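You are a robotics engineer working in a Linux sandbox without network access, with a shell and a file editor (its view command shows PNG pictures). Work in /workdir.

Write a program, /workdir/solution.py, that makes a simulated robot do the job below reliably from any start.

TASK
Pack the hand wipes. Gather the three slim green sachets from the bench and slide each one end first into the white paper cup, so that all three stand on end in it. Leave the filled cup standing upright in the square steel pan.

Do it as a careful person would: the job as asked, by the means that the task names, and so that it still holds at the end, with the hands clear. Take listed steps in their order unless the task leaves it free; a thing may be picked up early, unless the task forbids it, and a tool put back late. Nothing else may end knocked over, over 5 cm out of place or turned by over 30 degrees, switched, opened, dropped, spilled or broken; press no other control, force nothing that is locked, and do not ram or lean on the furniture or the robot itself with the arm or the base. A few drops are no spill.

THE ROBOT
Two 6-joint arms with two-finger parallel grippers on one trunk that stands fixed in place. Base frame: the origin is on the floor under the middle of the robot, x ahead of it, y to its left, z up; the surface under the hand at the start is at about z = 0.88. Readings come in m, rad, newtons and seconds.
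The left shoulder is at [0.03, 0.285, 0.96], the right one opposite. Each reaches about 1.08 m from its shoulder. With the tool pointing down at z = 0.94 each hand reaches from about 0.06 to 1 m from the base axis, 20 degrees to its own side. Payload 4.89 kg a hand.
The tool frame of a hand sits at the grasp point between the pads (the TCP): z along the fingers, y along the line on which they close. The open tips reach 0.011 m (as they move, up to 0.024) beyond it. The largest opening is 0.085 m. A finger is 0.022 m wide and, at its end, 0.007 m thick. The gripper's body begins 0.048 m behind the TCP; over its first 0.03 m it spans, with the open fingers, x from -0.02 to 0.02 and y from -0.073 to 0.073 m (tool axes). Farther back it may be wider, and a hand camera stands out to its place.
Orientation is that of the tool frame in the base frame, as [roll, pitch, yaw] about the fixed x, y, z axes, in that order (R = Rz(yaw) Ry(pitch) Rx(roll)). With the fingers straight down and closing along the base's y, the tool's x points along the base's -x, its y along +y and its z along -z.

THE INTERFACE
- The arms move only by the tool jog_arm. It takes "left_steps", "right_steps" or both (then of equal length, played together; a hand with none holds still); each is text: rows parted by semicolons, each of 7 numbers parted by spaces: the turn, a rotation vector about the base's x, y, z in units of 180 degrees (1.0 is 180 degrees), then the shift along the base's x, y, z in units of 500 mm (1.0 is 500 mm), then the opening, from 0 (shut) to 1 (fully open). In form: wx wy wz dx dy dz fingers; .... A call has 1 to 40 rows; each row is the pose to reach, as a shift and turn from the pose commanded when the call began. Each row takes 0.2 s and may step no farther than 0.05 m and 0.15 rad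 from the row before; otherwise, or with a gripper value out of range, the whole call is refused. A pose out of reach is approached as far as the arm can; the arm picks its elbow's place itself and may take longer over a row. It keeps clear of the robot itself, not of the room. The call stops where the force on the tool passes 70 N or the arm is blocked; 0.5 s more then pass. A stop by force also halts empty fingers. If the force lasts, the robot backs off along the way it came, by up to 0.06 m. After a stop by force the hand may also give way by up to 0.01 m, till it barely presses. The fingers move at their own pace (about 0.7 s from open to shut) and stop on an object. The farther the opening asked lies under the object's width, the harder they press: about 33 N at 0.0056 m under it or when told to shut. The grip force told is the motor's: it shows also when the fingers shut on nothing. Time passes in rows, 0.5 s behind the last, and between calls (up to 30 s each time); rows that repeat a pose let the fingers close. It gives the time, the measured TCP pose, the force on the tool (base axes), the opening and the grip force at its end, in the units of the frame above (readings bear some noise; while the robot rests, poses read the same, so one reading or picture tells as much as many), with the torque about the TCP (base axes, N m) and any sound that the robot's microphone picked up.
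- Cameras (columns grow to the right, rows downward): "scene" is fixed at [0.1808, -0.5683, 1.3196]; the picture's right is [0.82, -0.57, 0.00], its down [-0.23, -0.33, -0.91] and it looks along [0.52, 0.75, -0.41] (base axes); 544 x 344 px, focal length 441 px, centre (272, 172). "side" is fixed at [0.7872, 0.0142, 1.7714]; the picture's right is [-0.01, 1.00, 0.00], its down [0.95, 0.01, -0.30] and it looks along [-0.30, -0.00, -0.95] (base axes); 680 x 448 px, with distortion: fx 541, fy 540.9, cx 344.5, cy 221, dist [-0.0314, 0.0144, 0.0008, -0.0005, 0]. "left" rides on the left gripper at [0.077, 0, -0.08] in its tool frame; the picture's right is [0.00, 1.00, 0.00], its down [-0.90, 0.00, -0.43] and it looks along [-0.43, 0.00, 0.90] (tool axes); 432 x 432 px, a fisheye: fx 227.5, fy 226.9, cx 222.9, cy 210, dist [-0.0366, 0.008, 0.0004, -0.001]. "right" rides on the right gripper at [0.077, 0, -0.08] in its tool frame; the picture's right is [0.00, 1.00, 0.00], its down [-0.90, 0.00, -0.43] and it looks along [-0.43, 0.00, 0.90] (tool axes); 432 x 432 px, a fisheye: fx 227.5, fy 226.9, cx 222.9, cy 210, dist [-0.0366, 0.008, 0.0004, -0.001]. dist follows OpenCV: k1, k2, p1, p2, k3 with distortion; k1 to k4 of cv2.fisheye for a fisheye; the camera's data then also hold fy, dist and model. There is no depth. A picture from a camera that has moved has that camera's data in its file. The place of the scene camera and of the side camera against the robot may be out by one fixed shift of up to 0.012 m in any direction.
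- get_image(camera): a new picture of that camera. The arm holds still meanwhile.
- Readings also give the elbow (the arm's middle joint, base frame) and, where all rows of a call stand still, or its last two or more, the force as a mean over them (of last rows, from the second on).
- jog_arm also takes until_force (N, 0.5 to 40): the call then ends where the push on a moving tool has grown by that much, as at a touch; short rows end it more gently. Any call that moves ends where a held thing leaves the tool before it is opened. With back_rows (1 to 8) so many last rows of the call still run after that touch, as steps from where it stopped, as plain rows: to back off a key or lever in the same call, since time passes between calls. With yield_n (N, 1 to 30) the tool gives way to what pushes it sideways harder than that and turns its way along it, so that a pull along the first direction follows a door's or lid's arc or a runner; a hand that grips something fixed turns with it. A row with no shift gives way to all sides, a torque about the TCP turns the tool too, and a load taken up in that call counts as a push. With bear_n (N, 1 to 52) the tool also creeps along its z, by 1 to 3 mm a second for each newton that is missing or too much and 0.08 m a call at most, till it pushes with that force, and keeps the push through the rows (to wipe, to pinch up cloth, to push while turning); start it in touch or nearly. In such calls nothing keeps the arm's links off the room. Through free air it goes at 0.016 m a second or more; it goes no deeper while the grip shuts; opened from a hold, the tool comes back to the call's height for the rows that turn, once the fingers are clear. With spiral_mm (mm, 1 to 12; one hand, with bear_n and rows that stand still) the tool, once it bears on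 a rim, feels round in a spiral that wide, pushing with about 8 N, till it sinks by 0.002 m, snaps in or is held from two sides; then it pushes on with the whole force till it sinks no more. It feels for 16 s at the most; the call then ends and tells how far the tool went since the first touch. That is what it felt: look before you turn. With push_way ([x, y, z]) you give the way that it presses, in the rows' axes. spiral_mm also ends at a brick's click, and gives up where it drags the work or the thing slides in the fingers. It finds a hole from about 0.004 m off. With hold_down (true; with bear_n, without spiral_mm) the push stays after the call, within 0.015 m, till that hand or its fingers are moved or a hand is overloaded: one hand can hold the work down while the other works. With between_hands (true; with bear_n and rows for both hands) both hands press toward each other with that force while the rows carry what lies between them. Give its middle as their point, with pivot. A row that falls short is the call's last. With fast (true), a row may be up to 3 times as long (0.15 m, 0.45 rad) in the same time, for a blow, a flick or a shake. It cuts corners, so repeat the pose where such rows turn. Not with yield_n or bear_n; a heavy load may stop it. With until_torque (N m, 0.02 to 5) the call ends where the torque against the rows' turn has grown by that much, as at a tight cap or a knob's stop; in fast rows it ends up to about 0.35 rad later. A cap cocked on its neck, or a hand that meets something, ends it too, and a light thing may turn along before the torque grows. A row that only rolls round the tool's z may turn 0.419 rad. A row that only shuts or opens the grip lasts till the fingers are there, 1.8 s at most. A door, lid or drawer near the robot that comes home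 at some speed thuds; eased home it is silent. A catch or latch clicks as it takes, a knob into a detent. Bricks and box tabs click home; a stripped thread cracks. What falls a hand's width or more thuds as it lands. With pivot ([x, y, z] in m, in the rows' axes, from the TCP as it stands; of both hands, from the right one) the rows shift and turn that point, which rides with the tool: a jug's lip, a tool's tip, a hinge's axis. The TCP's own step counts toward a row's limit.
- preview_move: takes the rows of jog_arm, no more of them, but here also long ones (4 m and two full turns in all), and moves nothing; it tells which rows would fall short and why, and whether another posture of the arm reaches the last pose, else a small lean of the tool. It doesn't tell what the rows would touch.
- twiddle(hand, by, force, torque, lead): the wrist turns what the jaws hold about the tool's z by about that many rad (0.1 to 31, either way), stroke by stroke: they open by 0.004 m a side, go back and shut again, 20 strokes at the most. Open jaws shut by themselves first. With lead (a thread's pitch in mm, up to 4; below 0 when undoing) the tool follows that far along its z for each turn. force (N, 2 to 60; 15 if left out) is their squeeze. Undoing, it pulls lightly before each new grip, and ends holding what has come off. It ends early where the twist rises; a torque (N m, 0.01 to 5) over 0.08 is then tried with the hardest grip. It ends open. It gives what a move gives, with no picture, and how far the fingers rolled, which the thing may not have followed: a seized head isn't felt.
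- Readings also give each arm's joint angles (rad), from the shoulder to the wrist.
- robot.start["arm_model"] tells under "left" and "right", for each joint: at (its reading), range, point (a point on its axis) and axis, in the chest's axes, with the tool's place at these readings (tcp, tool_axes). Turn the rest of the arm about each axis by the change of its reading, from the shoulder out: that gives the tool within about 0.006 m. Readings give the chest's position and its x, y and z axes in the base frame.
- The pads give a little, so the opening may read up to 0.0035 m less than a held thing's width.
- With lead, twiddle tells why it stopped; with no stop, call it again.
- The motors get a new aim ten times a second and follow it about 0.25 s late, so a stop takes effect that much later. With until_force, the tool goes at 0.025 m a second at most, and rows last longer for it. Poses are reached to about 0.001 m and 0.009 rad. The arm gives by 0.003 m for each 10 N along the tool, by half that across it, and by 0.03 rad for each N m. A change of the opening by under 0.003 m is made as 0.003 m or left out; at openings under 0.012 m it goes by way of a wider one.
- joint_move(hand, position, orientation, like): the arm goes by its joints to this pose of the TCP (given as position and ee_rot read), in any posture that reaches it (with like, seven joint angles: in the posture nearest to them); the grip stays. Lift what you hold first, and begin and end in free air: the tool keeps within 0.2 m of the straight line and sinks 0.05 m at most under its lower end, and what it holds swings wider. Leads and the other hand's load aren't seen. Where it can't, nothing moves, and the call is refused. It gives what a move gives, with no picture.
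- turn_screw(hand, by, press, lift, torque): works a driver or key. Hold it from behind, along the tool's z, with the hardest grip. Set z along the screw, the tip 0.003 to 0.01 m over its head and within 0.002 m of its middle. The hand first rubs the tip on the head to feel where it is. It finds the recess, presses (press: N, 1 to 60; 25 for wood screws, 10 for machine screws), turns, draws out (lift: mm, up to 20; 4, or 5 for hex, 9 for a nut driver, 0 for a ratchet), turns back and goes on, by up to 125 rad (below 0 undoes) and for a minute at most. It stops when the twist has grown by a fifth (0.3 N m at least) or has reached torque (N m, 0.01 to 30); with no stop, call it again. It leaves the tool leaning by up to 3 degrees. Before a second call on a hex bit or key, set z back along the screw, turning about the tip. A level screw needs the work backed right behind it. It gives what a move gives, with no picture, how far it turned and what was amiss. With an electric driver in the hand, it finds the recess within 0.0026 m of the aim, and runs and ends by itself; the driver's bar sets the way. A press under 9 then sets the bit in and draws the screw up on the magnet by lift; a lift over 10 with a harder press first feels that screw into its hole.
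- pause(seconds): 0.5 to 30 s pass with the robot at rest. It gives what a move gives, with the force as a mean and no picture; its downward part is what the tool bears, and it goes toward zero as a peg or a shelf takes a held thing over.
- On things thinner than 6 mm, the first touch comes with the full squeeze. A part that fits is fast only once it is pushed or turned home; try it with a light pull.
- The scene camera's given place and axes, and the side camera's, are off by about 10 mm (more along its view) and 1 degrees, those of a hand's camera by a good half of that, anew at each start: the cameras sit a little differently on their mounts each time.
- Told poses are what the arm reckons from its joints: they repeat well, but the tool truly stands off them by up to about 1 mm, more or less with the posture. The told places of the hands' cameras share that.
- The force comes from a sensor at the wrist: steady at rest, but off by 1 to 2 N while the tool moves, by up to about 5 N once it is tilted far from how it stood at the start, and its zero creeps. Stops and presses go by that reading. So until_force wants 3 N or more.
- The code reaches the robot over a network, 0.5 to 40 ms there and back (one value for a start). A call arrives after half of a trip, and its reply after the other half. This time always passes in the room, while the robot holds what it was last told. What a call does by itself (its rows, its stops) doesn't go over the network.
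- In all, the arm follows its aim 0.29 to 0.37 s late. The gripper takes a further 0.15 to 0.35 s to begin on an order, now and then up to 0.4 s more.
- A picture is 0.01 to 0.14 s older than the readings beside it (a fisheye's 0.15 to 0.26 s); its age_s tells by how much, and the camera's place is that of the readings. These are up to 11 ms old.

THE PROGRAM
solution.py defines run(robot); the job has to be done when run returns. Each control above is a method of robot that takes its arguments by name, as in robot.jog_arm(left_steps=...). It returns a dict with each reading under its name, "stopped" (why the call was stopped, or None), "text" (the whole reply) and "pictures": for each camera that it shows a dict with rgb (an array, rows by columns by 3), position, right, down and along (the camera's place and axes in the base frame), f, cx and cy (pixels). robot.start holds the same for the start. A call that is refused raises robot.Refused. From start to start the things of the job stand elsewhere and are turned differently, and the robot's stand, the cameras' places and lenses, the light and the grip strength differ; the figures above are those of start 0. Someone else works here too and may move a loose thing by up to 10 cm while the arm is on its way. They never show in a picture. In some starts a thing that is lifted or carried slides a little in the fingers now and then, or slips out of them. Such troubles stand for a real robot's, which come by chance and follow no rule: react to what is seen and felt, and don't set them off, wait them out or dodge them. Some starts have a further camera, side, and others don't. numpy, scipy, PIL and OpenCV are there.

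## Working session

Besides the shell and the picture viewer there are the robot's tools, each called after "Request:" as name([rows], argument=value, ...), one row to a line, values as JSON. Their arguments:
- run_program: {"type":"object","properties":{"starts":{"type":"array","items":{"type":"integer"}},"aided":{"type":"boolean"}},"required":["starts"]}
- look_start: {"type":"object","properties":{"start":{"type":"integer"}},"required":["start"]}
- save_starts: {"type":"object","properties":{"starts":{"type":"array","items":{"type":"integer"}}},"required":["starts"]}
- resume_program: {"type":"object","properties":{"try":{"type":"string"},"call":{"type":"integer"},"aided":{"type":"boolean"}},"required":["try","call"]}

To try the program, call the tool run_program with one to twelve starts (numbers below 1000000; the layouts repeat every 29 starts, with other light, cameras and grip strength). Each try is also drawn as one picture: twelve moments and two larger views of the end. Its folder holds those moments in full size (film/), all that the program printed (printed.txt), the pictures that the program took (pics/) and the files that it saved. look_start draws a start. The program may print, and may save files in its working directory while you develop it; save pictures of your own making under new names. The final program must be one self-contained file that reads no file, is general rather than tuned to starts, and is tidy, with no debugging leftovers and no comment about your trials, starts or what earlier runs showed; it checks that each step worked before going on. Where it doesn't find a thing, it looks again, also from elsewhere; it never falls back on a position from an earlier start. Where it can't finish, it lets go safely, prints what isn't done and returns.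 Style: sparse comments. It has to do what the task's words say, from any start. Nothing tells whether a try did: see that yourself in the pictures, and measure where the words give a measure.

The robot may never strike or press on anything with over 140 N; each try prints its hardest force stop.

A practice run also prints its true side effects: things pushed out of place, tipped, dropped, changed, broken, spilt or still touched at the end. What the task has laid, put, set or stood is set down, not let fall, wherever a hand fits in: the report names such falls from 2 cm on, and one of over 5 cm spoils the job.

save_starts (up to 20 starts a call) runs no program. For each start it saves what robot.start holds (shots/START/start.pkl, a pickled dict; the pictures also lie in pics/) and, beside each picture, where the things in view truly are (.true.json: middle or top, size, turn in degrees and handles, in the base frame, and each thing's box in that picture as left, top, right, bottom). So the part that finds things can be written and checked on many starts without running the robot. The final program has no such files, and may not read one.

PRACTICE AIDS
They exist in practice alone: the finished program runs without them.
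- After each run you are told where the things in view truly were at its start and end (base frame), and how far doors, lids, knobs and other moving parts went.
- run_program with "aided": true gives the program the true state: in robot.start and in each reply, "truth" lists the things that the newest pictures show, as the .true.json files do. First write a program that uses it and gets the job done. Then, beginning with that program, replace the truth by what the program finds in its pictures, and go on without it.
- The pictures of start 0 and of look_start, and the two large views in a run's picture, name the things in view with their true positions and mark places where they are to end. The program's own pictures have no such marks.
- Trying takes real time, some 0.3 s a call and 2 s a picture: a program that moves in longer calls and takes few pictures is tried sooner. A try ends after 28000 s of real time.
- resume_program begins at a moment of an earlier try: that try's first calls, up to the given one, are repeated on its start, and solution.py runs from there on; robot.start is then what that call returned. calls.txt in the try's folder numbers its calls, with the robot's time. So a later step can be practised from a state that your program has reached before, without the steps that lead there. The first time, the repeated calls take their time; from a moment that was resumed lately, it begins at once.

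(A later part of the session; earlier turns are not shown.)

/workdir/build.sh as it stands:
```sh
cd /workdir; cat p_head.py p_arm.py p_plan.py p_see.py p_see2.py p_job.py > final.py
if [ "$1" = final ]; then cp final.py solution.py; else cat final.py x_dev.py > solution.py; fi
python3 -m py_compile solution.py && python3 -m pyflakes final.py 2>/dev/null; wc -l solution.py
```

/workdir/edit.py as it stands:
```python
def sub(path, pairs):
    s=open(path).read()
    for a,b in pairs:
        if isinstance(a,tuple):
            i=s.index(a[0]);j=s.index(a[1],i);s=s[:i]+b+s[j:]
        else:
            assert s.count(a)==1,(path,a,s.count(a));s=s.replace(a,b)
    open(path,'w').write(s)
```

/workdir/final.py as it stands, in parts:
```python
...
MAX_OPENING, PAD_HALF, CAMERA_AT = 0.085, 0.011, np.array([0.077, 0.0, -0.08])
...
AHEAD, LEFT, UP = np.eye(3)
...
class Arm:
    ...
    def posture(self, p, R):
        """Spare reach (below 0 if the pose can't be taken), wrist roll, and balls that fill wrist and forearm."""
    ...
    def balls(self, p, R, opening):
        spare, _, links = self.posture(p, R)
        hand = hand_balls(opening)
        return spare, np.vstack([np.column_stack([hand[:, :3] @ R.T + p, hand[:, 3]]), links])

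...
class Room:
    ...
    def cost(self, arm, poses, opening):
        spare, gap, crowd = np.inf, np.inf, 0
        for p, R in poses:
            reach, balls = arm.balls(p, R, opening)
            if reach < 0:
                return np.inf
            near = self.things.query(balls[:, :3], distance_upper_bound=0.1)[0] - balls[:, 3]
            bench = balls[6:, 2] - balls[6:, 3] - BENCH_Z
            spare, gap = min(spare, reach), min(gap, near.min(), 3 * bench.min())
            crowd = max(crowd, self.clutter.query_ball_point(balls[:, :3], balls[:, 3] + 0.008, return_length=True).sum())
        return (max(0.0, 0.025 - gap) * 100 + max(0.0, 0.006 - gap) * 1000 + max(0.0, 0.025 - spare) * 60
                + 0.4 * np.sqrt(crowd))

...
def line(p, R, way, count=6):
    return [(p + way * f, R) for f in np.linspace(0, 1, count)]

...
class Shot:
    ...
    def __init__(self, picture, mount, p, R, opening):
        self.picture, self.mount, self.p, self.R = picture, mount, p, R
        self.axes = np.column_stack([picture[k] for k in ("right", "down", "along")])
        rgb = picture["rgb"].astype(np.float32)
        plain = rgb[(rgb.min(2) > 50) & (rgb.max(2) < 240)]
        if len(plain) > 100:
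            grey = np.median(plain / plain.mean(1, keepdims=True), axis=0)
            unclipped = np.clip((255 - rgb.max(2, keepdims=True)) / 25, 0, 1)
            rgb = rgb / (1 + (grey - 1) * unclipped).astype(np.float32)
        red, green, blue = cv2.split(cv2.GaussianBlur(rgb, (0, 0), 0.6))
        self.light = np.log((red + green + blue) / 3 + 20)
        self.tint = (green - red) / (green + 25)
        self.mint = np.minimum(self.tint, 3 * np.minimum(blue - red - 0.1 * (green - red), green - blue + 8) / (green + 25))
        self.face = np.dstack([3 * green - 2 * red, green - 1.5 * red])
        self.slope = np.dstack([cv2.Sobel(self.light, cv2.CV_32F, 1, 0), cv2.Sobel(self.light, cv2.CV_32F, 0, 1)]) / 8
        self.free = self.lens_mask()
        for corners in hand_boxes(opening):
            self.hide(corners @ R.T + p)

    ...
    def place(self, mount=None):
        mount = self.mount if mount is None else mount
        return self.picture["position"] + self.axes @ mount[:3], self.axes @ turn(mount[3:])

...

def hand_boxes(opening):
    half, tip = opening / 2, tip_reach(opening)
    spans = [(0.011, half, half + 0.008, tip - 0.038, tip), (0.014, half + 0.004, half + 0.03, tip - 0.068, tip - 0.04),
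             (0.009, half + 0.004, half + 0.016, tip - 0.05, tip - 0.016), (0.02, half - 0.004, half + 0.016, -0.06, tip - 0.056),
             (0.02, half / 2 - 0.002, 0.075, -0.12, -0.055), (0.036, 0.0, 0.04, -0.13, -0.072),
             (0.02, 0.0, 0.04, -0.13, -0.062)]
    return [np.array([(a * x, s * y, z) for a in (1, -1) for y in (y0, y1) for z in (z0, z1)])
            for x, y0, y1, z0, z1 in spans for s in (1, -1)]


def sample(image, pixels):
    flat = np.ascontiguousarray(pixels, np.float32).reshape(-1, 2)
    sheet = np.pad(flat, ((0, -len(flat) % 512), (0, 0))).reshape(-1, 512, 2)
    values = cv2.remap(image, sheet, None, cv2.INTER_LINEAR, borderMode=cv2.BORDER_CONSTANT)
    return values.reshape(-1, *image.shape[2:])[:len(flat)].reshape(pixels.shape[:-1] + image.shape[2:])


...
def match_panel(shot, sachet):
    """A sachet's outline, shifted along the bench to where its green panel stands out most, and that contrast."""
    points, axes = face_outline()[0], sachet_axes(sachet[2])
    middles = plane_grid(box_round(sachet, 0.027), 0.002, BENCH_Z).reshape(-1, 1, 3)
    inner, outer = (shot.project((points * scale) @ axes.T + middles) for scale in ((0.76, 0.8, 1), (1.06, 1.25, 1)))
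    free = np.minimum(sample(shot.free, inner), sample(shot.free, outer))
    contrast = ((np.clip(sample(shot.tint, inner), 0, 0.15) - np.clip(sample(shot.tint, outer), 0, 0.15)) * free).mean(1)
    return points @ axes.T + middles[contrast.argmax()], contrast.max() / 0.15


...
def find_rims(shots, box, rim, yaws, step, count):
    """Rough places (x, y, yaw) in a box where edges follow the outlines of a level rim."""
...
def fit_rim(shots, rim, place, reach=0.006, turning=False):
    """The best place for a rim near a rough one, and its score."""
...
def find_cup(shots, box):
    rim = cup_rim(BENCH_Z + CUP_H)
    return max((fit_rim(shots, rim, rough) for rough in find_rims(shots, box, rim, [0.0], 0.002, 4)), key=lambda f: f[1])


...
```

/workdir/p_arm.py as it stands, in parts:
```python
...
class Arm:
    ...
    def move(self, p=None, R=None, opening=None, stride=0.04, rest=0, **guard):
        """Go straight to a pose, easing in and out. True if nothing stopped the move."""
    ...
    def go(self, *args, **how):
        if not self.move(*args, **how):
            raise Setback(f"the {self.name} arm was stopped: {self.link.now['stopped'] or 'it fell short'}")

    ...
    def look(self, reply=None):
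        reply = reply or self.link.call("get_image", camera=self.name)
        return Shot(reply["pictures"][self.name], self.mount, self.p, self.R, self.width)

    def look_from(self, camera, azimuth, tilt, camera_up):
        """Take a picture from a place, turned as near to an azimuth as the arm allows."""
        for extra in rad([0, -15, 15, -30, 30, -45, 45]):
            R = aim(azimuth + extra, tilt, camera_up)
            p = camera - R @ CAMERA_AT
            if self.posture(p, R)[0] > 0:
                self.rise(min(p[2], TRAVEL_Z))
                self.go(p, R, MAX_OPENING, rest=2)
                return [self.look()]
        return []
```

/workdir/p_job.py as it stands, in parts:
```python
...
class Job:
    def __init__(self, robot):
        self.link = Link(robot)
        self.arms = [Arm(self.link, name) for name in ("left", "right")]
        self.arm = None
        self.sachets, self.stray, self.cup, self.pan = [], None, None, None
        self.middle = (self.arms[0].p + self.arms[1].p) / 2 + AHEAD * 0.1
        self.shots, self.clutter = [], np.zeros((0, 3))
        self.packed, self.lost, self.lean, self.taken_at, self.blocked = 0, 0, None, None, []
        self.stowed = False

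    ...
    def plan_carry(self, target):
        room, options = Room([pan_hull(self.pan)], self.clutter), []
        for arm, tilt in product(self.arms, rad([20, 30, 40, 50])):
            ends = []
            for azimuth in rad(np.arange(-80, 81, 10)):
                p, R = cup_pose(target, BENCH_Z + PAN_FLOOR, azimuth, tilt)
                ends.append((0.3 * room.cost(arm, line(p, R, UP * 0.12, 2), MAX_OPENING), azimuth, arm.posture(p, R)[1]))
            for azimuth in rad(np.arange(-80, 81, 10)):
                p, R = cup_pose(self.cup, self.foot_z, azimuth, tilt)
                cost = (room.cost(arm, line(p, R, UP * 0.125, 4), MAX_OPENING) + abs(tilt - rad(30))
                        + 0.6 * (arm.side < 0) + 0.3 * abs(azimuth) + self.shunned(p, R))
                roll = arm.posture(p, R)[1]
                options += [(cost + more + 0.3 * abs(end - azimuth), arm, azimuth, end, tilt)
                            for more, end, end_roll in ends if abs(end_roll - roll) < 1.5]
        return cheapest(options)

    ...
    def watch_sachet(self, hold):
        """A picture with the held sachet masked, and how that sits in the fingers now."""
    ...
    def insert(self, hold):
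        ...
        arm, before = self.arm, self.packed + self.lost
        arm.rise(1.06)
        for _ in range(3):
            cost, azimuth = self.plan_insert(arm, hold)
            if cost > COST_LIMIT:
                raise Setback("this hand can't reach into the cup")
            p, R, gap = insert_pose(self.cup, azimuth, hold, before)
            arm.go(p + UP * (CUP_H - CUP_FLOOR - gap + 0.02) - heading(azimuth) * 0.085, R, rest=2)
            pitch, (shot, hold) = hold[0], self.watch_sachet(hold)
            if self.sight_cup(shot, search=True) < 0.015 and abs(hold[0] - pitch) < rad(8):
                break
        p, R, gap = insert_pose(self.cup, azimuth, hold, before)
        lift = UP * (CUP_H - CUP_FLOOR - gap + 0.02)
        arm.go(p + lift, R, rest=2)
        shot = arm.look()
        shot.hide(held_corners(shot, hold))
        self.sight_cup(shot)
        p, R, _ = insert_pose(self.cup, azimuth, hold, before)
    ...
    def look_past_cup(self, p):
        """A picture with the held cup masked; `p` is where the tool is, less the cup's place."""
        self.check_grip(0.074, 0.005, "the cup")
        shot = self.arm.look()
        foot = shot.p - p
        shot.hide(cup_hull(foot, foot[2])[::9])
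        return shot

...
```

```bash
cd /workdir && cat > /tmp/e.py <<'EOF'
from edit import sub
sub('p_plan.py',[("""            crowd = max(crowd, self.clutter.query_ball_point(balls[:, :3], balls[:, 3] + 0.008, return_length=True).sum())
""","""            touched = self.clutter.query_ball_point(balls[:, :3], balls[:, 3] + 0.008, return_length=True)
            crowd = max(crowd, touched.sum())
""")])
sub('p_see.py',[("""        self.mint = np.minimum(self.tint, 3 * np.minimum(blue - red - 0.1 * (green - red), green - blue + 8) / (green + 25))
""","""        bluish = np.minimum(blue - red - 0.1 * (green - red), green - blue + 8) / (green + 25)
        self.mint = np.minimum(self.tint, 3 * bluish)
"""),
(("    spans = [(0.011, half,","    return [np.array([(a * x"),"""    spans = [(0.011, half, half + 0.008, tip - 0.038, tip),
             (0.014, half + 0.004, half + 0.03, tip - 0.068, tip - 0.04),
             (0.009, half + 0.004, half + 0.016, tip - 0.05, tip - 0.016),
             (0.02, half - 0.004, half + 0.016, -0.06, tip - 0.056),
             (0.02, half / 2 - 0.002, 0.075, -0.12, -0.055),
             (0.036, 0.0, 0.04, -0.13, -0.072),
             (0.02, 0.0, 0.04, -0.13, -0.062)]
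"""),
("def hand_boxes(opening):\n",'def hand_boxes(opening):\n    """Corners of the boxes, in the tool frame, that cover the gripper."""\n'),
("""    contrast = ((np.clip(sample(shot.tint, inner), 0, 0.15) - np.clip(sample(shot.tint, outer), 0, 0.15)) * free).mean(1)
""","""    tint = np.clip(shot.tint, 0, 0.15)
    contrast = ((sample(tint, inner) - sample(tint, outer)) * free).mean(1)
""")])
sub('p_see2.py',[("""    return max((fit_rim(shots, rim, rough) for rough in find_rims(shots, box, rim, [0.0], 0.002, 4)), key=lambda f: f[1])
""","""    places = find_rims(shots, box, rim, [0.0], 0.002, 4)
    return max((fit_rim(shots, rim, rough) for rough in places), key=lambda f: f[1])
""")])
sub('p_job.py',[("""                ends.append((0.3 * room.cost(arm, line(p, R, UP * 0.12, 2), MAX_OPENING), azimuth, arm.posture(p, R)[1]))
""","""                cost = 0.3 * room.cost(arm, line(p, R, UP * 0.12, 2), MAX_OPENING)
                ends.append((cost, azimuth, arm.posture(p, R)[1]))
"""),
("""            pitch, (shot, hold) = hold[0], self.watch_sachet(hold)
""","""            pitch = hold[0]
            shot, hold = self.watch_sachet(hold)
""")])
EOF
PYTHONPATH=. python3 /tmp/e.py; sh build.sh; sed -n 915,1180p final.py
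```

```text
1221 solution.py
                ends.append((cost, azimuth, arm.posture(p, R)[1]))
            for azimuth in rad(np.arange(-80, 81, 10)):
                p, R = cup_pose(self.cup, self.foot_z, azimuth, tilt)
                cost = (room.cost(arm, line(p, R, UP * 0.125, 4), MAX_OPENING) + abs(tilt - rad(30))
                        + 0.6 * (arm.side < 0) + 0.3 * abs(azimuth) + self.shunned(p, R))
                roll = arm.posture(p, R)[1]
                options += [(cost + more + 0.3 * abs(end - azimuth), arm, azimuth, end, tilt)
                            for more, end, end_roll in ends if abs(end_roll - roll) < 1.5]
        return cheapest(options)

    def shunned(self, p, R):
        """A cost for poses like those that led to a setback."""
        return sum(3.0 for q, S in self.blocked
                   if np.linalg.norm(p - q) < 0.02 and np.linalg.norm(turn_between(R, S)) < 0.4)

    # ------------------------------------------------------------ the steps

    def free(self, sachet):
        """Drag a cramped sachet into the open or, given none, topple the stray one."""
        points = self.stray if sachet is None else sachet_hull(sachet)
        on_end = np.linalg.norm(np.ptp(points, axis=0)) < 0.08
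        if sachet is None:
            points = points + UP * (BENCH_Z + (0.02 if on_end else SACHET_W) - points[0, 2])
        plan = self.plan_stroke(self.room_round(sachet), points, bear=not on_end)
        if plan is None:
            raise Stuck("there is no room to get at a sachet")
        arm, p, R, stroke = plan
        self.blocked.append((p, R))
        self.use(arm)
        arm.rise(TRAVEL_Z)
        arm.go(at_height(p, TRAVEL_Z), R, 0)
        arm.go(p + UP * 0.11)
        if arm.feel(p + UP * 0.004, force=3) > 0.004:
            raise Setback("something is in the way to the sachet")
        if on_end:
            arm.feel(arm.goal_p + stroke)
        else:
            arm.feel(p - UP * 0.006, force=3, stride=0.002)
            arm.move(arm.goal_p + stroke, stride=0.004, bear_n=4, push_way=[0, 0, -1])

    def pick(self, arm, sachet, azimuth, tilt, way):
        """Pinch one end of a sachet by its edges and lift it."""
        self.use(arm)
        p, R = pick_pose(sachet, azimuth, tilt)
        self.blocked.append((p, R))
        arm.rise(TRAVEL_Z)
        arm.go(at_height(p + way, TRAVEL_Z), R, PICK_OPENING)
        arm.go(p + way, rest=2)
        place = self.sight_sachet(np.array([*sachet[:2], azimuth]), 0.012)
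        p, R = pick_pose(place, place[2], tilt)
        arm.go(p + way, R)
        if arm.feel(p + way / 4, force=5) > 0.005:
            raise Setback("something is in the way to the sachet")
        self.sight_sachet(place, 0.006)
        if arm.feel(p + UP * 0.006) > 0.004:
            raise Setback("something is in the way to the sachet")
        if arm.feel(p - UP * 0.007, force=3, stride=0.002) < 0.001:
            arm.move(p)
        arm.grip(PINCH_OPENING)
        self.taken_at = p, R, way, PICK_OPENING
        self.check_grip(SACHET_W, 0.003, "the sachet")
        arm.go(p + way / 4, stride=0.015)
        arm.go(p + way)
        self.check_grip(SACHET_W, 0.003, "the sachet")
        self.sachets = [other for other in self.sachets if other is not sachet]
        return np.array([tilt, OVERHANG, 0])

    def check_grip(self, width, leeway, thing):
        if abs(self.arm.width - width) > leeway:
            raise Setback(f"{thing} isn't in the fingers")

    def watch_sachet(self, hold):
        """A picture with the held sachet masked, and how that sits in the fingers now."""
        self.check_grip(SACHET_W, 0.003, "the sachet")
        shot = self.arm.look()
        for sachet in self.sachets:
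            shot.hide(sachet_hull(sachet))
        hold, green = fit_hold(shot, hold)
        if green < 0.5:
            raise Setback("the sachet doesn't sit right in the fingers")
        shot.hide(held_corners(shot, hold))
        return shot, hold

    def release_sachet(self):
        """Let the sachet sink, and narrow the fingers again so that they can't take the cup along by its mouth."""
        arm = self.arm
        for _ in range(2):
            arm.grip(RELEASE_OPENING)
            arm.go(arm.goal_p + UP * 0.004)
            arm.grip(PINCH_OPENING)
            if arm.width < PINCH_OPENING + 0.002:
                return
        raise Setback("the sachet doesn't sink into the cup")

    def insert(self, hold):
        """Slide the held sachet end first into the cup and let it go."""
        arm, before = self.arm, self.packed + self.lost
        arm.rise(1.06)
        for _ in range(3):
            cost, azimuth = self.plan_insert(arm, hold)
            if cost > COST_LIMIT:
                raise Setback("this hand can't reach into the cup")
            p, R, gap = insert_pose(self.cup, azimuth, hold, before)
            arm.go(p + UP * (CUP_H - CUP_FLOOR - gap + 0.02) - heading(azimuth) * 0.085, R, rest=2)
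            pitch = hold[0]
            shot, hold = self.watch_sachet(hold)
            if self.sight_cup(shot, search=True) < 0.015 and abs(hold[0] - pitch) < rad(8):
                break
        p, R, gap = insert_pose(self.cup, azimuth, hold, before)
        lift = UP * (CUP_H - CUP_FLOOR - gap + 0.02)
        arm.go(p + lift, R, rest=2)
        shot = arm.look()
        shot.hide(held_corners(shot, hold))
        self.sight_cup(shot)
        p, R, _ = insert_pose(self.cup, azimuth, hold, before)
        arm.go(p + lift, R)
        short = arm.feel(p)
        slipped_in = short < lift[2] / 2 and arm.width < PINCH_OPENING + 0.002
        if not slipped_in:
            self.check_grip(SACHET_W, 0.003, "the sachet")
            if short > 0.012:
                raise Setback("the sachet doesn't slide into the cup")
            self.release_sachet()
        self.taken_at = None
        arm.go(p + UP * 0.05, stride=0.015)
        arm.go(p + UP * 0.06 - heading(azimuth) * 0.02, opening=MAX_OPENING, rest=4)
        shot = arm.look()
        self.packed, self.lean = self.packed + 1, azimuth
        self.sight_cup(shot)
        if green_inside(shot, self.cup, BENCH_Z + CUP_H) < 0.03:
            self.packed = 0
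            raise Setback("no sachet is seen in the cup")

    def grasp_cup(self, arm, azimuth, end, tilt):
        """Take the cup by its rim and lift it. Gives the tool's azimuth and tilt for setting it down."""
        self.use(arm)
        arm.rise(TRAVEL_Z)
        for height in (0.11, 0.045):
            p, R = cup_pose(self.cup, self.foot_z, azimuth, tilt)
            arm.go(p + UP * height, R, MAX_OPENING, rest=2)
            self.sight_cup(arm.look())
        p, R = cup_pose(self.cup, self.foot_z, azimuth, tilt)
        self.blocked.append((p, R))
        arm.go(p + UP * 0.045)
        if arm.feel(p) > 0.005:
            raise Setback("something is in the way to the cup")
        arm.grip(CUP_OPENING)
        self.taken_at = p, R, UP * 0.125, MAX_OPENING
        self.check_grip(0.074, 0.005, "the cup")
        self.blocked.pop()
        arm.go(p + UP * 0.125, stride=0.02)
        return end, tilt

    def look_past_cup(self, p):
        """A picture with the held cup masked; `p` is where the tool is, less the cup's place."""
        self.check_grip(0.074, 0.005, "the cup")
        shot = self.arm.look()
        foot = shot.p - p
        shot.hide(cup_hull(foot, foot[2])[::9])
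        return shot

    def set_cup_down(self, azimuth, tilt):
        """Carry the held cup over the pan, lower it onto the floor and let it go."""
        arm, floor = self.arm, BENCH_Z + PAN_FLOOR
        grasp, R = cup_pose((0, 0), 0, azimuth, tilt)
        for short in (0.135, 0.09):
            arm.go(at_height(self.pan, floor + 0.121) + grasp - heading(azimuth) * short, R, stride=0.025, rest=2)
            shot = self.look_past_cup(grasp)
            place, score = find_pan([shot], box_round(self.pan, 0.13))
            if score > (RIM_FOUND if np.linalg.norm(place[:2] - self.pan[:2]) < 0.012 else RIM_SURE):
                break
        else:
            raise Setback("the pan isn't where it was")
        self.pan, p = place, at_height(place, floor) + grasp
        if min(arm.posture(q, R)[0] for q in (p, p + UP * 0.121)) < 0:
            raise Setback("this hand can't reach the pan")
        arm.go(p + UP * 0.121, stride=0.025)
        if arm.feel(p + UP * 0.02, force=3) < 0.004:
            arm.feel(p - UP * 0.01, force=3, stride=0.003)
        if not -0.008 < arm.p[2] - p[2] < 0.025:
            raise Setback("the cup doesn't come to stand on the pan's floor")
        if fit_rim([self.look_past_cup(grasp)], pan_rim(), self.pan, turning=True)[1] < 0.3:
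            raise Setback("the pan isn't round the cup")
        arm.grip(MAX_OPENING)
        self.taken_at = None
        arm.go(p + UP * 0.1, stride=0.02, rest=2)
        shot = arm.look()
        place, score = fit_rim([shot], cup_rim(floor + CUP_H), self.pan, 0.012)
        self.stowed = score > RIM_FOUND and green_inside(shot, place, floor + CUP_H) > 0.03
        arm.go(p + UP * 0.17 - heading(azimuth) * 0.08)

    def fetch_cup(self):
        """Stand the cup where the sachets lay, within reach of both hands."""
        plan = self.plan_carry(self.middle)
        if plan is None:
            raise Setback("there is no room to take the cup")
        p, R = cup_pose(self.middle, BENCH_Z, *self.grasp_cup(*plan))
        self.taken_at = p, R, UP * 0.125, MAX_OPENING
        self.let_go()

    def let_go(self):
        """Put what is held back where it was taken, and lift the hand clear."""
        arm = self.arm
        arm.move(rest=3)
        if self.taken_at and arm.width > arm.opening + 0.001:
            p, R, way, opening = self.taken_at
            if np.linalg.norm(at_height(arm.p - p, 0)) > 0.01:
                arm.rise(TRAVEL_Z + 0.01)
                arm.move(at_height(p + way, TRAVEL_Z + 0.01), R, stride=0.025)
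                arm.move(p + way, stride=0.02)
            if arm.feel(p - UP * 0.002, force=3) > 0.025:
                raise Stuck("what the hand holds can't be put back")
            arm.grip(opening)
            arm.move(p + way, stride=0.02)
        self.taken_at = None
        arm.rise(TRAVEL_Z)

    def pack(self):
        while self.sachets:
            plan = self.plan_pick()
            if plan is None:
                self.free(self.sachets[0])
                return
            self.insert(self.pick(*plan))
            self.blocked.pop()

    def work(self):
        shots = self.calibrate()
        for _ in range(14):
            try:
                self.take_stock(shots)
                if self.sachets:
                    self.pack()
                elif self.stray is not None:
                    self.free(None)
                elif plan := self.plan_carry(self.pan):
                    self.set_cup_down(*self.grasp_cup(*plan))
                    return
                else:
                    self.fetch_cup()
            except Setback as setback:
                print(f"Looking again: {setback}.")
                self.let_go()
            shots = []
        raise Stuck("too many setbacks")


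def cheapest(options):
    cost, *choice = min(options, key=lambda option: option[0], default=(np.inf,))
    return choice if cost < COST_LIMIT else None


def run(robot):
    job = Job(robot)
    try:
        job.work()
    except (Setback, Stuck, robot.Refused) as trouble:
        print(f"Stopped: {trouble}.")
        with suppress(Stuck, robot.Refused):
            job.let_go()
    if job.packed < 3:
        print(f"Not done: only {job.packed} of the 3 sachets are known to be in the cup.")
    if not job.stowed:
        print("Not done: the filled cup wasn't seen standing in the pan.")
```

```bash
cd /workdir && cat > /tmp/e.py <<'EOF'
from edit import sub
sub('p_arm.py',[("""                self.go(p, R, MAX_OPENING, rest=2)
                return [self.look()]
""","""                if self.move(p, R, MAX_OPENING, rest=2):
                    return [self.look()]
""")])
sub('p_job.py',[("        self.arm = None\n","        self.arm = self.arms[0]\n"),
("""    def look_past_cup(self, p):
        \"\"\"A picture with the held cup masked; `p` is where the tool is, less the cup's place.\"\"\"""","""    def look_past_cup(self, grasp):
        \"\"\"A picture with the held cup masked; `grasp` leads from the cup's foot to the tool.\"\"\""""),
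("foot = shot.p - p","foot = shot.p - grasp")])
EOF
PYTHONPATH=. python3 /tmp/e.py; sh build.sh
```

```text
1221 solution.py
```

Request:
run_program(starts=[1003,2033,3063,4093,5123,6153,7183,8213,9243,10273,11303,12333])

```text
start 1003: the program ran to its end; ended at 277 s after 135 calls; force stops 0; side effects: none; picture: runs/027_start1003/film.png
truly, at the start (base frame, m): wipe sachet middle [0.581, -0.17, 0.882], turned -90.0 degrees; wipes cup top [0.744, -0.088, 0.886], turned 89.0 degrees; wipe sachet middle [0.581, 0.01, 0.882], turned -90.0 degrees; wipe sachet middle [0.581, -0.08, 0.882], turned -90.0 degrees; paper cup middle [0.744, -0.088, 0.934], turned 89.0 degrees; steel pan top [0.707, 0.175, 0.884], turned 112.0 degrees; steel food pan middle [0.707, 0.175, 0.93], turned 112.0 degrees; dinner plate middle [0.895, -0.33, 0.892], turned -90.0 degrees; supplies cabinet drawer middle [0.737, -0.265, 0.744], slid to 0.0 (shut 0.0, open 0.475); mug middle [0.82, -0.55, 0.927], turned -130.0 degrees; dish brush middle [0.615, -0.62, 0.9], turned -90.0 degrees
truly, at the end (base frame, m): wipe sachet middle [0.72, 0.178, 0.939], turned 97.0 degrees; wipes cup top [0.706, 0.175, 0.89], turned 96.0 degrees; wipe sachet middle [0.711, 0.176, 0.939], turned 96.0 degrees; wipe sachet middle [0.716, 0.176, 0.939], turned 97.0 degrees; paper cup middle [0.706, 0.175, 0.938], turned 96.0 degrees; steel pan top [0.707, 0.175, 0.884], turned 112.0 degrees; steel food pan middle [0.707, 0.175, 0.93], turned 112.0 degrees; dish brush middle [0.615, -0.62, 0.9], turned -90.0 degrees; top utensil cabinet drawer middle [0.738, 0.265, 0.749], slid to 0.0 (shut 0.0, open 0.475)
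truly, parts that move: supplies cabinet drawer slides from 0 (shut) to 475 (open) mm: 0 at the start, 0 to 0 on the way, 0 at the end; top utensil cabinet drawer slides from 0 (shut) to 475 (open) mm: 0 at the start, 0 to 0 on the way, 0 at the end; second utensil cabinet drawer slides from 0 (shut) to 475 (open) mm: 0 at the start, 0 to 0 on the way, 0 at the end

start 2033: the program ran to its end; ended at 261 s after 137 calls; force stops 0; side effects: none; picture: runs/027_start2033/film.png
truly, at the start (base frame, m): wipe sachet middle [0.631, -0.12, 0.882], turned -90.0 degrees; wipes cup top [0.836, 0.27, 0.886], turned -171.0 degrees; wipe sachet middle [0.631, 0.06, 0.882], turned -90.0 degrees; wipe sachet middle [0.631, -0.03, 0.882], turned -90.0 degrees; paper cup middle [0.836, 0.27, 0.934], turned -171.0 degrees; steel pan top [0.776, 0.429, 0.884], turned -103.0 degrees; steel food pan middle [0.776, 0.429, 0.93], turned -103.0 degrees
truly, at the end (base frame, m): wipe sachet middle [0.781, 0.434, 0.938], turned 111.0 degrees; wipes cup top [0.777, 0.429, 0.89], turned -173.0 degrees; wipe sachet middle [0.79, 0.434, 0.938], turned 111.0 degrees; wipe sachet middle [0.785, 0.435, 0.938], turned 111.0 degrees; paper cup middle [0.777, 0.429, 0.938], turned -173.0 degrees; steel pan top [0.776, 0.429, 0.884], turned -103.0 degrees; steel food pan middle [0.776, 0.429, 0.93], turned -103.0 degrees; side plate middle [0.915, 0.719, 0.909], turned -39.0 degrees; side plate middle [0.915, 0.72, 0.902], turned -56.0 degrees; side plate middle [0.915, 0.719, 0.896], turned -73.0 degrees; dish brush middle [0.665, -0.57, 0.9], turned -90.0 degrees; side plate middle [0.915, 0.72, 0.89], turned -90.0 degrees; top utensil cabinet drawer middle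 [0.788, 0.315, 0.749], slid to 0.0 (shut 0.0, open 0.475)
truly, parts that move: supplies cabinet drawer slides from 0 (shut) to 475 (open) mm: 0 at the start, 0 to 0 on the way, 0 at the end; top utensil cabinet drawer slides from 0 (shut) to 475 (open) mm: 0 at the start, 0 to 0 on the way, 0 at the end; second utensil cabinet drawer slides from 0 (shut) to 475 (open) mm: 0 at the start, 0 to 0 on the way, 0 at the end

start 3063: the program ran to its end; ended at 272 s after 138 calls; force stops 0; side effects: none; picture: runs/027_start3063/film.png
truly, at the start (base frame, m): wipe sachet middle [0.631, -0.12, 0.882], turned -90.0 degrees; wipes cup top [0.935, 0.074, 0.886], turned 146.0 degrees; wipe sachet middle [0.631, 0.06, 0.882], turned -90.0 degrees; wipe sachet middle [0.631, -0.03, 0.882], turned -90.0 degrees; paper cup middle [0.935, 0.074, 0.934], turned 146.0 degrees; steel pan top [0.619, 0.355, 0.884], turned 140.0 degrees; steel food pan middle [0.619, 0.355, 0.93], turned 140.0 degrees; top utensil cabinet drawer middle [0.788, 0.315, 0.749], slid to 0.0 (shut 0.0, open 0.475)
truly, at the end (base frame, m): wipe sachet middle [0.607, 0.346, 0.938], turned 111.0 degrees; wipes cup top [0.621, 0.352, 0.89], turned 153.0 degrees; wipe sachet middle [0.617, 0.349, 0.938], turned 111.0 degrees; wipe sachet middle [0.611, 0.347, 0.938], turned 111.0 degrees; paper cup middle [0.621, 0.352, 0.938], turned 153.0 degrees; steel pan top [0.619, 0.355, 0.884], turned 140.0 degrees; steel food pan middle [0.619, 0.355, 0.93], turned 140.0 degrees; dish brush middle [0.665, -0.57, 0.9], turned -90.0 degrees
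truly, parts that move: top utensil cabinet drawer slides from 0 (shut) to 475 (open) mm: 0 at the start, 0 to 0 on the way, 0 at the end; supplies cabinet drawer slides from 0 (shut) to 475 (open) mm: 0 at the start, 0 to 0 on the way, 0 at the end; second utensil cabinet drawer slides from 0 (shut) to 475 (open) mm: 0 at the start, 0 to 0 on the way, 0 at the end; spray bottle trigger turns from 0 (shut) to 20 (open) degrees: -0 at the start, -0 to -0 on the way, -0 at the end

start 4093: the program ran to its end; ended at 256 s after 131 calls; force stops 0; side effects: none; picture: runs/027_start4093/film.png
truly, at the start (base frame, m): wipe sachet middle [0.631, -0.12, 0.882], turned -90.0 degrees; wipes cup top [0.812, 0.038, 0.886], turned 83.0 degrees; wipe sachet middle [0.631, 0.06, 0.882], turned -90.0 degrees; wipe sachet middle [0.631, -0.03, 0.882], turned -90.0 degrees; paper cup middle [0.812, 0.038, 0.934], turned 83.0 degrees; steel pan top [0.723, 0.275, 0.884], turned -168.0 degrees; steel food pan middle [0.723, 0.275, 0.93], turned -168.0 degrees
truly, at the end (base frame, m): wipe sachet middle [0.738, 0.27, 0.938], turned 74.0 degrees; wipes cup top [0.724, 0.274, 0.89], turned 73.0 degrees; wipe sachet middle [0.731, 0.268, 0.938], turned 74.0 degrees; wipe sachet middle [0.727, 0.273, 0.938], turned 72.0 degrees; paper cup middle [0.724, 0.274, 0.938], turned 73.0 degrees; steel pan top [0.723, 0.275, 0.884], turned -168.0 degrees; steel food pan middle [0.723, 0.275, 0.93], turned -168.0 degrees; dish brush middle [0.665, -0.57, 0.9], turned -90.0 degrees; top utensil cabinet drawer middle [0.788, 0.315, 0.749], slid to 0.0 (shut 0.0, open 0.475)
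truly, parts that move: supplies cabinet drawer slides from 0 (shut) to 475 (open) mm: 0 at the start, 0 to 0 on the way, 0 at the end; top utensil cabinet drawer slides from 0 (shut) to 475 (open) mm: 0 at the start, 0 to 0 on the way, 0 at the end; second utensil cabinet drawer slides from 0 (shut) to 475 (open) mm: 0 at the start, 0 to 0 on the way, 0 at the end

start 5123: the program ran to its end; ended at 275 s after 142 calls; force stops 0; side effects: none; picture: runs/027_start5123/film.png
truly, at the start (base frame, m): wipe sachet middle [0.631, -0.22, 0.882], turned -90.0 degrees; wipes cup top [0.913, -0.08, 0.886], turned 59.0 degrees; wipe sachet middle [0.631, -0.04, 0.882], turned -90.0 degrees; wipe sachet middle [0.631, -0.13, 0.882], turned -90.0 degrees; paper cup middle [0.913, -0.08, 0.934], turned 59.0 degrees; steel pan top [0.716, 0.161, 0.884], turned -79.0 degrees; steel food pan middle [0.716, 0.161, 0.93], turned -79.0 degrees; dish brush middle [0.665, -0.67, 0.9], turned -90.0 degrees; mug middle [0.87, -0.6, 0.927], turned -130.0 degrees; dinner plate middle [0.945, -0.38, 0.892], turned -90.0 degrees
truly, at the end (base frame, m): wipe sachet middle [0.718, 0.155, 0.939], turned 40.0 degrees; wipes cup top [0.716, 0.161, 0.89], turned 54.0 degrees; wipe sachet middle [0.725, 0.148, 0.939], turned 38.0 degrees; wipe sachet middle [0.723, 0.152, 0.939], turned 39.0 degrees; paper cup middle [0.716, 0.161, 0.938], turned 54.0 degrees; steel pan top [0.716, 0.161, 0.884], turned -79.0 degrees; steel food pan middle [0.716, 0.161, 0.93], turned -79.0 degrees
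truly, parts that move: supplies cabinet drawer slides from 0 (shut) to 475 (open) mm: 0 at the start, 0 to 0 on the way, 0 at the end; top utensil cabinet drawer slides from 0 (shut) to 475 (open) mm: 0 at the start, 0 to 0 on the way, 0 at the end; second utensil cabinet drawer slides from 0 (shut) to 475 (open) mm: 0 at the start, 0 to 0 on the way, 0 at the end; spray bottle trigger turns from 0 (shut) to 20 (open) degrees: -0 at the start, -0 to -0 on the way, -0 at the end

start 6153: the program ran to its end; ended at 267 s after 133 calls; force stops 0; side effects: none; picture: runs/027_start6153/film.png
truly, at the start (base frame, m): wipe sachet middle [0.581, -0.22, 0.882], turned -90.0 degrees; wipes cup top [0.779, 0.022, 0.886], turned -46.0 degrees; wipe sachet middle [0.581, -0.04, 0.882], turned -90.0 degrees; wipe sachet middle [0.581, -0.13, 0.882], turned -90.0 degrees; paper cup middle [0.779, 0.022, 0.934], turned -46.0 degrees; steel pan top [0.632, 0.296, 0.884], turned 174.0 degrees; steel food pan middle [0.632, 0.296, 0.93], turned 174.0 degrees; top utensil cabinet drawer middle [0.738, 0.215, 0.749], slid to 0.0 (shut 0.0, open 0.475)
truly, at the end (base frame, m): wipe sachet middle [0.645, 0.304, 0.939], turned 129.0 degrees; wipes cup top [0.632, 0.295, 0.89], turned -5.0 degrees; wipe sachet middle [0.637, 0.299, 0.938], turned 129.0 degrees; wipe sachet middle [0.641, 0.301, 0.938], turned 129.0 degrees; paper cup middle [0.632, 0.295, 0.938], turned -5.0 degrees; steel pan top [0.632, 0.296, 0.884], turned 174.0 degrees; steel food pan middle [0.632, 0.296, 0.93], turned 174.0 degrees; dish brush middle [0.615, -0.67, 0.9], turned -90.0 degrees; top utensil cabinet drawer middle [0.738, 0.215, 0.749], slid to 0.0 (shut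 0.0, open 0.475)
truly, parts that move: top utensil cabinet drawer slides from 0 (shut) to 475 (open) mm: 0 at the start, 0 to 0 on the way, 0 at the end; supplies cabinet drawer slides from 0 (shut) to 475 (open) mm: 0 at the start, 0 to 0 on the way, 0 at the end; second utensil cabinet drawer slides from 0 (shut) to 475 (open) mm: 0 at the start, 0 to 0 on the way, 0 at the end

start 7183: the program ran to its end; ended at 269 s after 137 calls; force stops 0; side effects: none; picture: runs/027_start7183/film.png
truly, at the start (base frame, m): wipe sachet middle [0.631, -0.17, 0.882], turned -90.0 degrees; wipes cup top [0.846, 0.062, 0.886], turned -21.0 degrees; wipe sachet middle [0.631, 0.01, 0.882], turned -90.0 degrees; wipe sachet middle [0.631, -0.08, 0.882], turned -90.0 degrees; paper cup middle [0.846, 0.062, 0.934], turned -21.0 degrees; steel pan top [0.693, 0.385, 0.884], turned -154.0 degrees; steel food pan middle [0.693, 0.385, 0.93], turned -154.0 degrees
truly, at the end (base frame, m): wipe sachet middle [0.699, 0.39, 0.939], turned 106.0 degrees; wipes cup top [0.694, 0.386, 0.89], turned -17.0 degrees; wipe sachet middle [0.707, 0.392, 0.939], turned 106.0 degrees; wipe sachet middle [0.703, 0.39, 0.939], turned 106.0 degrees; paper cup middle [0.694, 0.386, 0.938], turned -17.0 degrees; steel pan top [0.693, 0.385, 0.884], turned -154.0 degrees; steel food pan middle [0.693, 0.385, 0.93], turned -154.0 degrees; dish brush middle [0.665, -0.62, 0.9], turned -90.0 degrees
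truly, parts that move: supplies cabinet drawer slides from 0 (shut) to 475 (open) mm: 0 at the start, 0 to 0 on the way, 0 at the end; top utensil cabinet drawer slides from 0 (shut) to 475 (open) mm: 0 at the start, 0 to 0 on the way, 0 at the end; second utensil cabinet drawer slides from 0 (shut) to 475 (open) mm: 0 at the start, 0 to 0 on the way, 0 at the end

start 8213: the program ran to its end; ended at 273 s after 134 calls; force stops 0; side effects: none; picture: runs/027_start8213/film.png
truly, at the start (base frame, m): wipe sachet middle [0.631, -0.17, 0.882], turned -90.0 degrees; wipes cup top [0.791, -0.087, 0.886], turned 46.0 degrees; wipe sachet middle [0.631, 0.01, 0.882], turned -90.0 degrees; wipe sachet middle [0.631, -0.08, 0.882], turned -90.0 degrees; paper cup middle [0.791, -0.087, 0.934], turned 46.0 degrees; steel pan top [0.73, 0.364, 0.884], turned 155.0 degrees; steel food pan middle [0.73, 0.364, 0.93], turned 155.0 degrees
truly, at the end (base frame, m): wipe sachet middle [0.736, 0.369, 0.938], turned 113.0 degrees; wipes cup top [0.732, 0.366, 0.89], turned 65.0 degrees; wipe sachet middle [0.74, 0.372, 0.938], turned 113.0 degrees; wipe sachet middle [0.744, 0.373, 0.938], turned 113.0 degrees; paper cup middle [0.732, 0.366, 0.938], turned 65.0 degrees; steel pan top [0.73, 0.364, 0.884], turned 155.0 degrees; steel food pan middle [0.73, 0.364, 0.93], turned 155.0 degrees; dish brush middle [0.665, -0.62, 0.9], turned -90.0 degrees; top utensil cabinet drawer middle [0.788, 0.265, 0.749], slid to 0.0 (shut 0.0, open 0.475)
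truly, parts that move: supplies cabinet drawer slides from 0 (shut) to 475 (open) mm: 0 at the start, 0 to 0 on the way, 0 at the end; top utensil cabinet drawer slides from 0 (shut) to 475 (open) mm: 0 at the start, 0 to 0 on the way, 0 at the end; second utensil cabinet drawer slides from 0 (shut) to 475 (open) mm: 0 at the start, 0 to 0 on the way, 0 at the end

start 9243: the program ran to its end; ended at 277 s after 138 calls; force stops 0; side effects: none; picture: runs/027_start9243/film.png
truly, at the start (base frame, m): wipe sachet middle [0.631, -0.17, 0.882], turned -90.0 degrees; wipes cup top [0.839, 0.115, 0.886], turned -9.0 degrees; wipe sachet middle [0.631, 0.01, 0.882], turned -90.0 degrees; wipe sachet middle [0.631, -0.08, 0.882], turned -90.0 degrees; paper cup middle [0.839, 0.115, 0.934], turned -9.0 degrees; steel pan top [0.623, 0.163, 0.884], turned 32.0 degrees; steel food pan middle [0.623, 0.163, 0.93], turned 32.0 degrees
truly, at the end (base frame, m): wipe sachet middle [0.633, 0.163, 0.938], turned 99.0 degrees; wipes cup top [0.623, 0.162, 0.89], turned -9.0 degrees; wipe sachet middle [0.628, 0.162, 0.938], turned 99.0 degrees; wipe sachet middle [0.637, 0.164, 0.938], turned 99.0 degrees; paper cup middle [0.623, 0.162, 0.938], turned -9.0 degrees; steel pan top [0.623, 0.163, 0.884], turned 32.0 degrees; steel food pan middle [0.623, 0.163, 0.93], turned 32.0 degrees; dish brush middle [0.665, -0.62, 0.9], turned -90.0 degrees
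truly, parts that move: supplies cabinet drawer slides from 0 (shut) to 475 (open) mm: 0 at the start, 0 to 0 on the way, 0 at the end; top utensil cabinet drawer slides from 0 (shut) to 475 (open) mm: 0 at the start, 0 to 0 on the way, 0 at the end; second utensil cabinet drawer slides from 0 (shut) to 475 (open) mm: 0 at the start, 0 to 0 on the way, 0 at the end

start 10273: the program ran to its end; ended at 274 s after 134 calls; force stops 0; side effects: none; picture: runs/027_start10273/film.png
truly, at the start (base frame, m): wipe sachet middle [0.631, -0.17, 0.882], turned -90.0 degrees; wipes cup top [0.798, -0.082, 0.886], turned 12.0 degrees; wipe sachet middle [0.631, 0.01, 0.882], turned -90.0 degrees; wipe sachet middle [0.631, -0.08, 0.882], turned -90.0 degrees; paper cup middle [0.798, -0.082, 0.934], turned 12.0 degrees; steel pan top [0.639, 0.271, 0.884], turned -8.0 degrees; steel food pan middle [0.639, 0.271, 0.93], turned -8.0 degrees; supplies cabinet drawer middle [0.787, -0.265, 0.744], slid to 0.0 (shut 0.0, open 0.475); dinner plate middle [0.945, -0.33, 0.892], turned -90.0 degrees
truly, at the end (base frame, m): wipe sachet middle [0.653, 0.279, 0.939], turned 120.0 degrees; wipes cup top [0.64, 0.271, 0.89], turned 42.0 degrees; wipe sachet middle [0.643, 0.277, 0.938], turned 120.0 degrees; wipe sachet middle [0.647, 0.279, 0.938], turned 120.0 degrees; paper cup middle [0.64, 0.271, 0.938], turned 42.0 degrees; steel pan top [0.639, 0.271, 0.884], turned -8.0 degrees; steel food pan middle [0.639, 0.271, 0.93], turned -8.0 degrees; dish brush middle [0.665, -0.62, 0.9], turned -90.0 degrees
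truly, parts that move: supplies cabinet drawer slides from 0 (shut) to 475 (open) mm: 0 at the start, 0 to 0 on the way, 0 at the end; top utensil cabinet drawer slides from 0 (shut) to 475 (open) mm: 0 at the start, 0 to 0 on the way, 0 at the end; second utensil cabinet drawer slides from 0 (shut) to 475 (open) mm: 0 at the start, 0 to 0 on the way, 0 at the end

start 11303: the program ran to its end; ended at 261 s after 131 calls; force stops 0; side effects: none; picture: runs/027_start11303/film.png
truly, at the start (base frame, m): wipe sachet middle [0.631, -0.17, 0.882], turned -90.0 degrees; wipes cup top [0.801, 0.124, 0.886], turned 65.0 degrees; wipe sachet middle [0.631, 0.01, 0.882], turned -90.0 degrees; wipe sachet middle [0.631, -0.08, 0.882], turned -90.0 degrees; paper cup middle [0.801, 0.124, 0.934], turned 65.0 degrees; steel pan top [0.735, 0.272, 0.884], turned 8.0 degrees; steel food pan middle [0.735, 0.272, 0.93], turned 8.0 degrees
truly, at the end (base frame, m): wipe sachet middle [0.75, 0.272, 0.938], turned 100.0 degrees; wipes cup top [0.736, 0.271, 0.89], turned 65.0 degrees; wipe sachet middle [0.741, 0.271, 0.938], turned 100.0 degrees; wipe sachet middle [0.746, 0.273, 0.938], turned 100.0 degrees; paper cup middle [0.736, 0.271, 0.938], turned 65.0 degrees; steel pan top [0.735, 0.272, 0.884], turned 8.0 degrees; steel food pan middle [0.735, 0.272, 0.93], turned 8.0 degrees; dish brush middle [0.665, -0.62, 0.9], turned -90.0 degrees; top utensil cabinet drawer middle [0.788, 0.265, 0.749], slid to 0.0 (shut 0.0, open 0.475)
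truly, parts that move: supplies cabinet drawer slides from 0 (shut) to 475 (open) mm: 0 at the start, 0 to 0 on the way, 0 at the end; top utensil cabinet drawer slides from 0 (shut) to 475 (open) mm: 0 at the start, 0 to 0 on the way, 0 at the end; second utensil cabinet drawer slides from 0 (shut) to 475 (open) mm: 0 at the start, 0 to 0 on the way, 0 at the end

start 12333: the program ran to its end; ended at 271 s after 141 calls; force stops 0; side effects: none; picture: runs/027_start12333/film.png
truly, at the start (base frame, m): wipe sachet middle [0.631, -0.22, 0.882], turned -90.0 degrees; wipes cup top [0.923, -0.019, 0.886], turned -99.0 degrees; wipe sachet middle [0.631, -0.04, 0.882], turned -90.0 degrees; wipe sachet middle [0.631, -0.13, 0.882], turned -90.0 degrees; paper cup middle [0.923, -0.019, 0.934], turned -99.0 degrees; steel pan top [0.634, 0.293, 0.884], turned -105.0 degrees; steel food pan middle [0.634, 0.293, 0.93], turned -105.0 degrees; top utensil cabinet drawer middle [0.788, 0.215, 0.749], slid to 0.0 (shut 0.0, open 0.475)
truly, at the end (base frame, m): wipe sachet middle [0.649, 0.294, 0.939], turned 91.0 degrees; wipes cup top [0.634, 0.293, 0.89], turned -99.0 degrees; wipe sachet middle [0.639, 0.296, 0.938], turned 91.0 degrees; wipe sachet middle [0.644, 0.295, 0.938], turned 91.0 degrees; paper cup middle [0.634, 0.293, 0.938], turned -99.0 degrees; steel pan top [0.634, 0.293, 0.884], turned -105.0 degrees; steel food pan middle [0.634, 0.293, 0.93], turned -105.0 degrees; dish brush middle [0.665, -0.67, 0.9], turned -90.0 degrees
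truly, parts that move: top utensil cabinet drawer slides from 0 (shut) to 475 (open) mm: 0 at the start, 0 to 0 on the way, 0 at the end; supplies cabinet drawer slides from 0 (shut) to 475 (open) mm: 0 at the start, 0 to 0 on the way, 0 at the end; spray bottle trigger turns from 0 (shut) to 20 (open) degrees: -0 at the start, -0 to -0 on the way, -0 at the end; second utensil cabinet drawer slides from 0 (shut) to 475 (open) mm: 0 at the start, 0 to 0 on the way, 0 at the end
```

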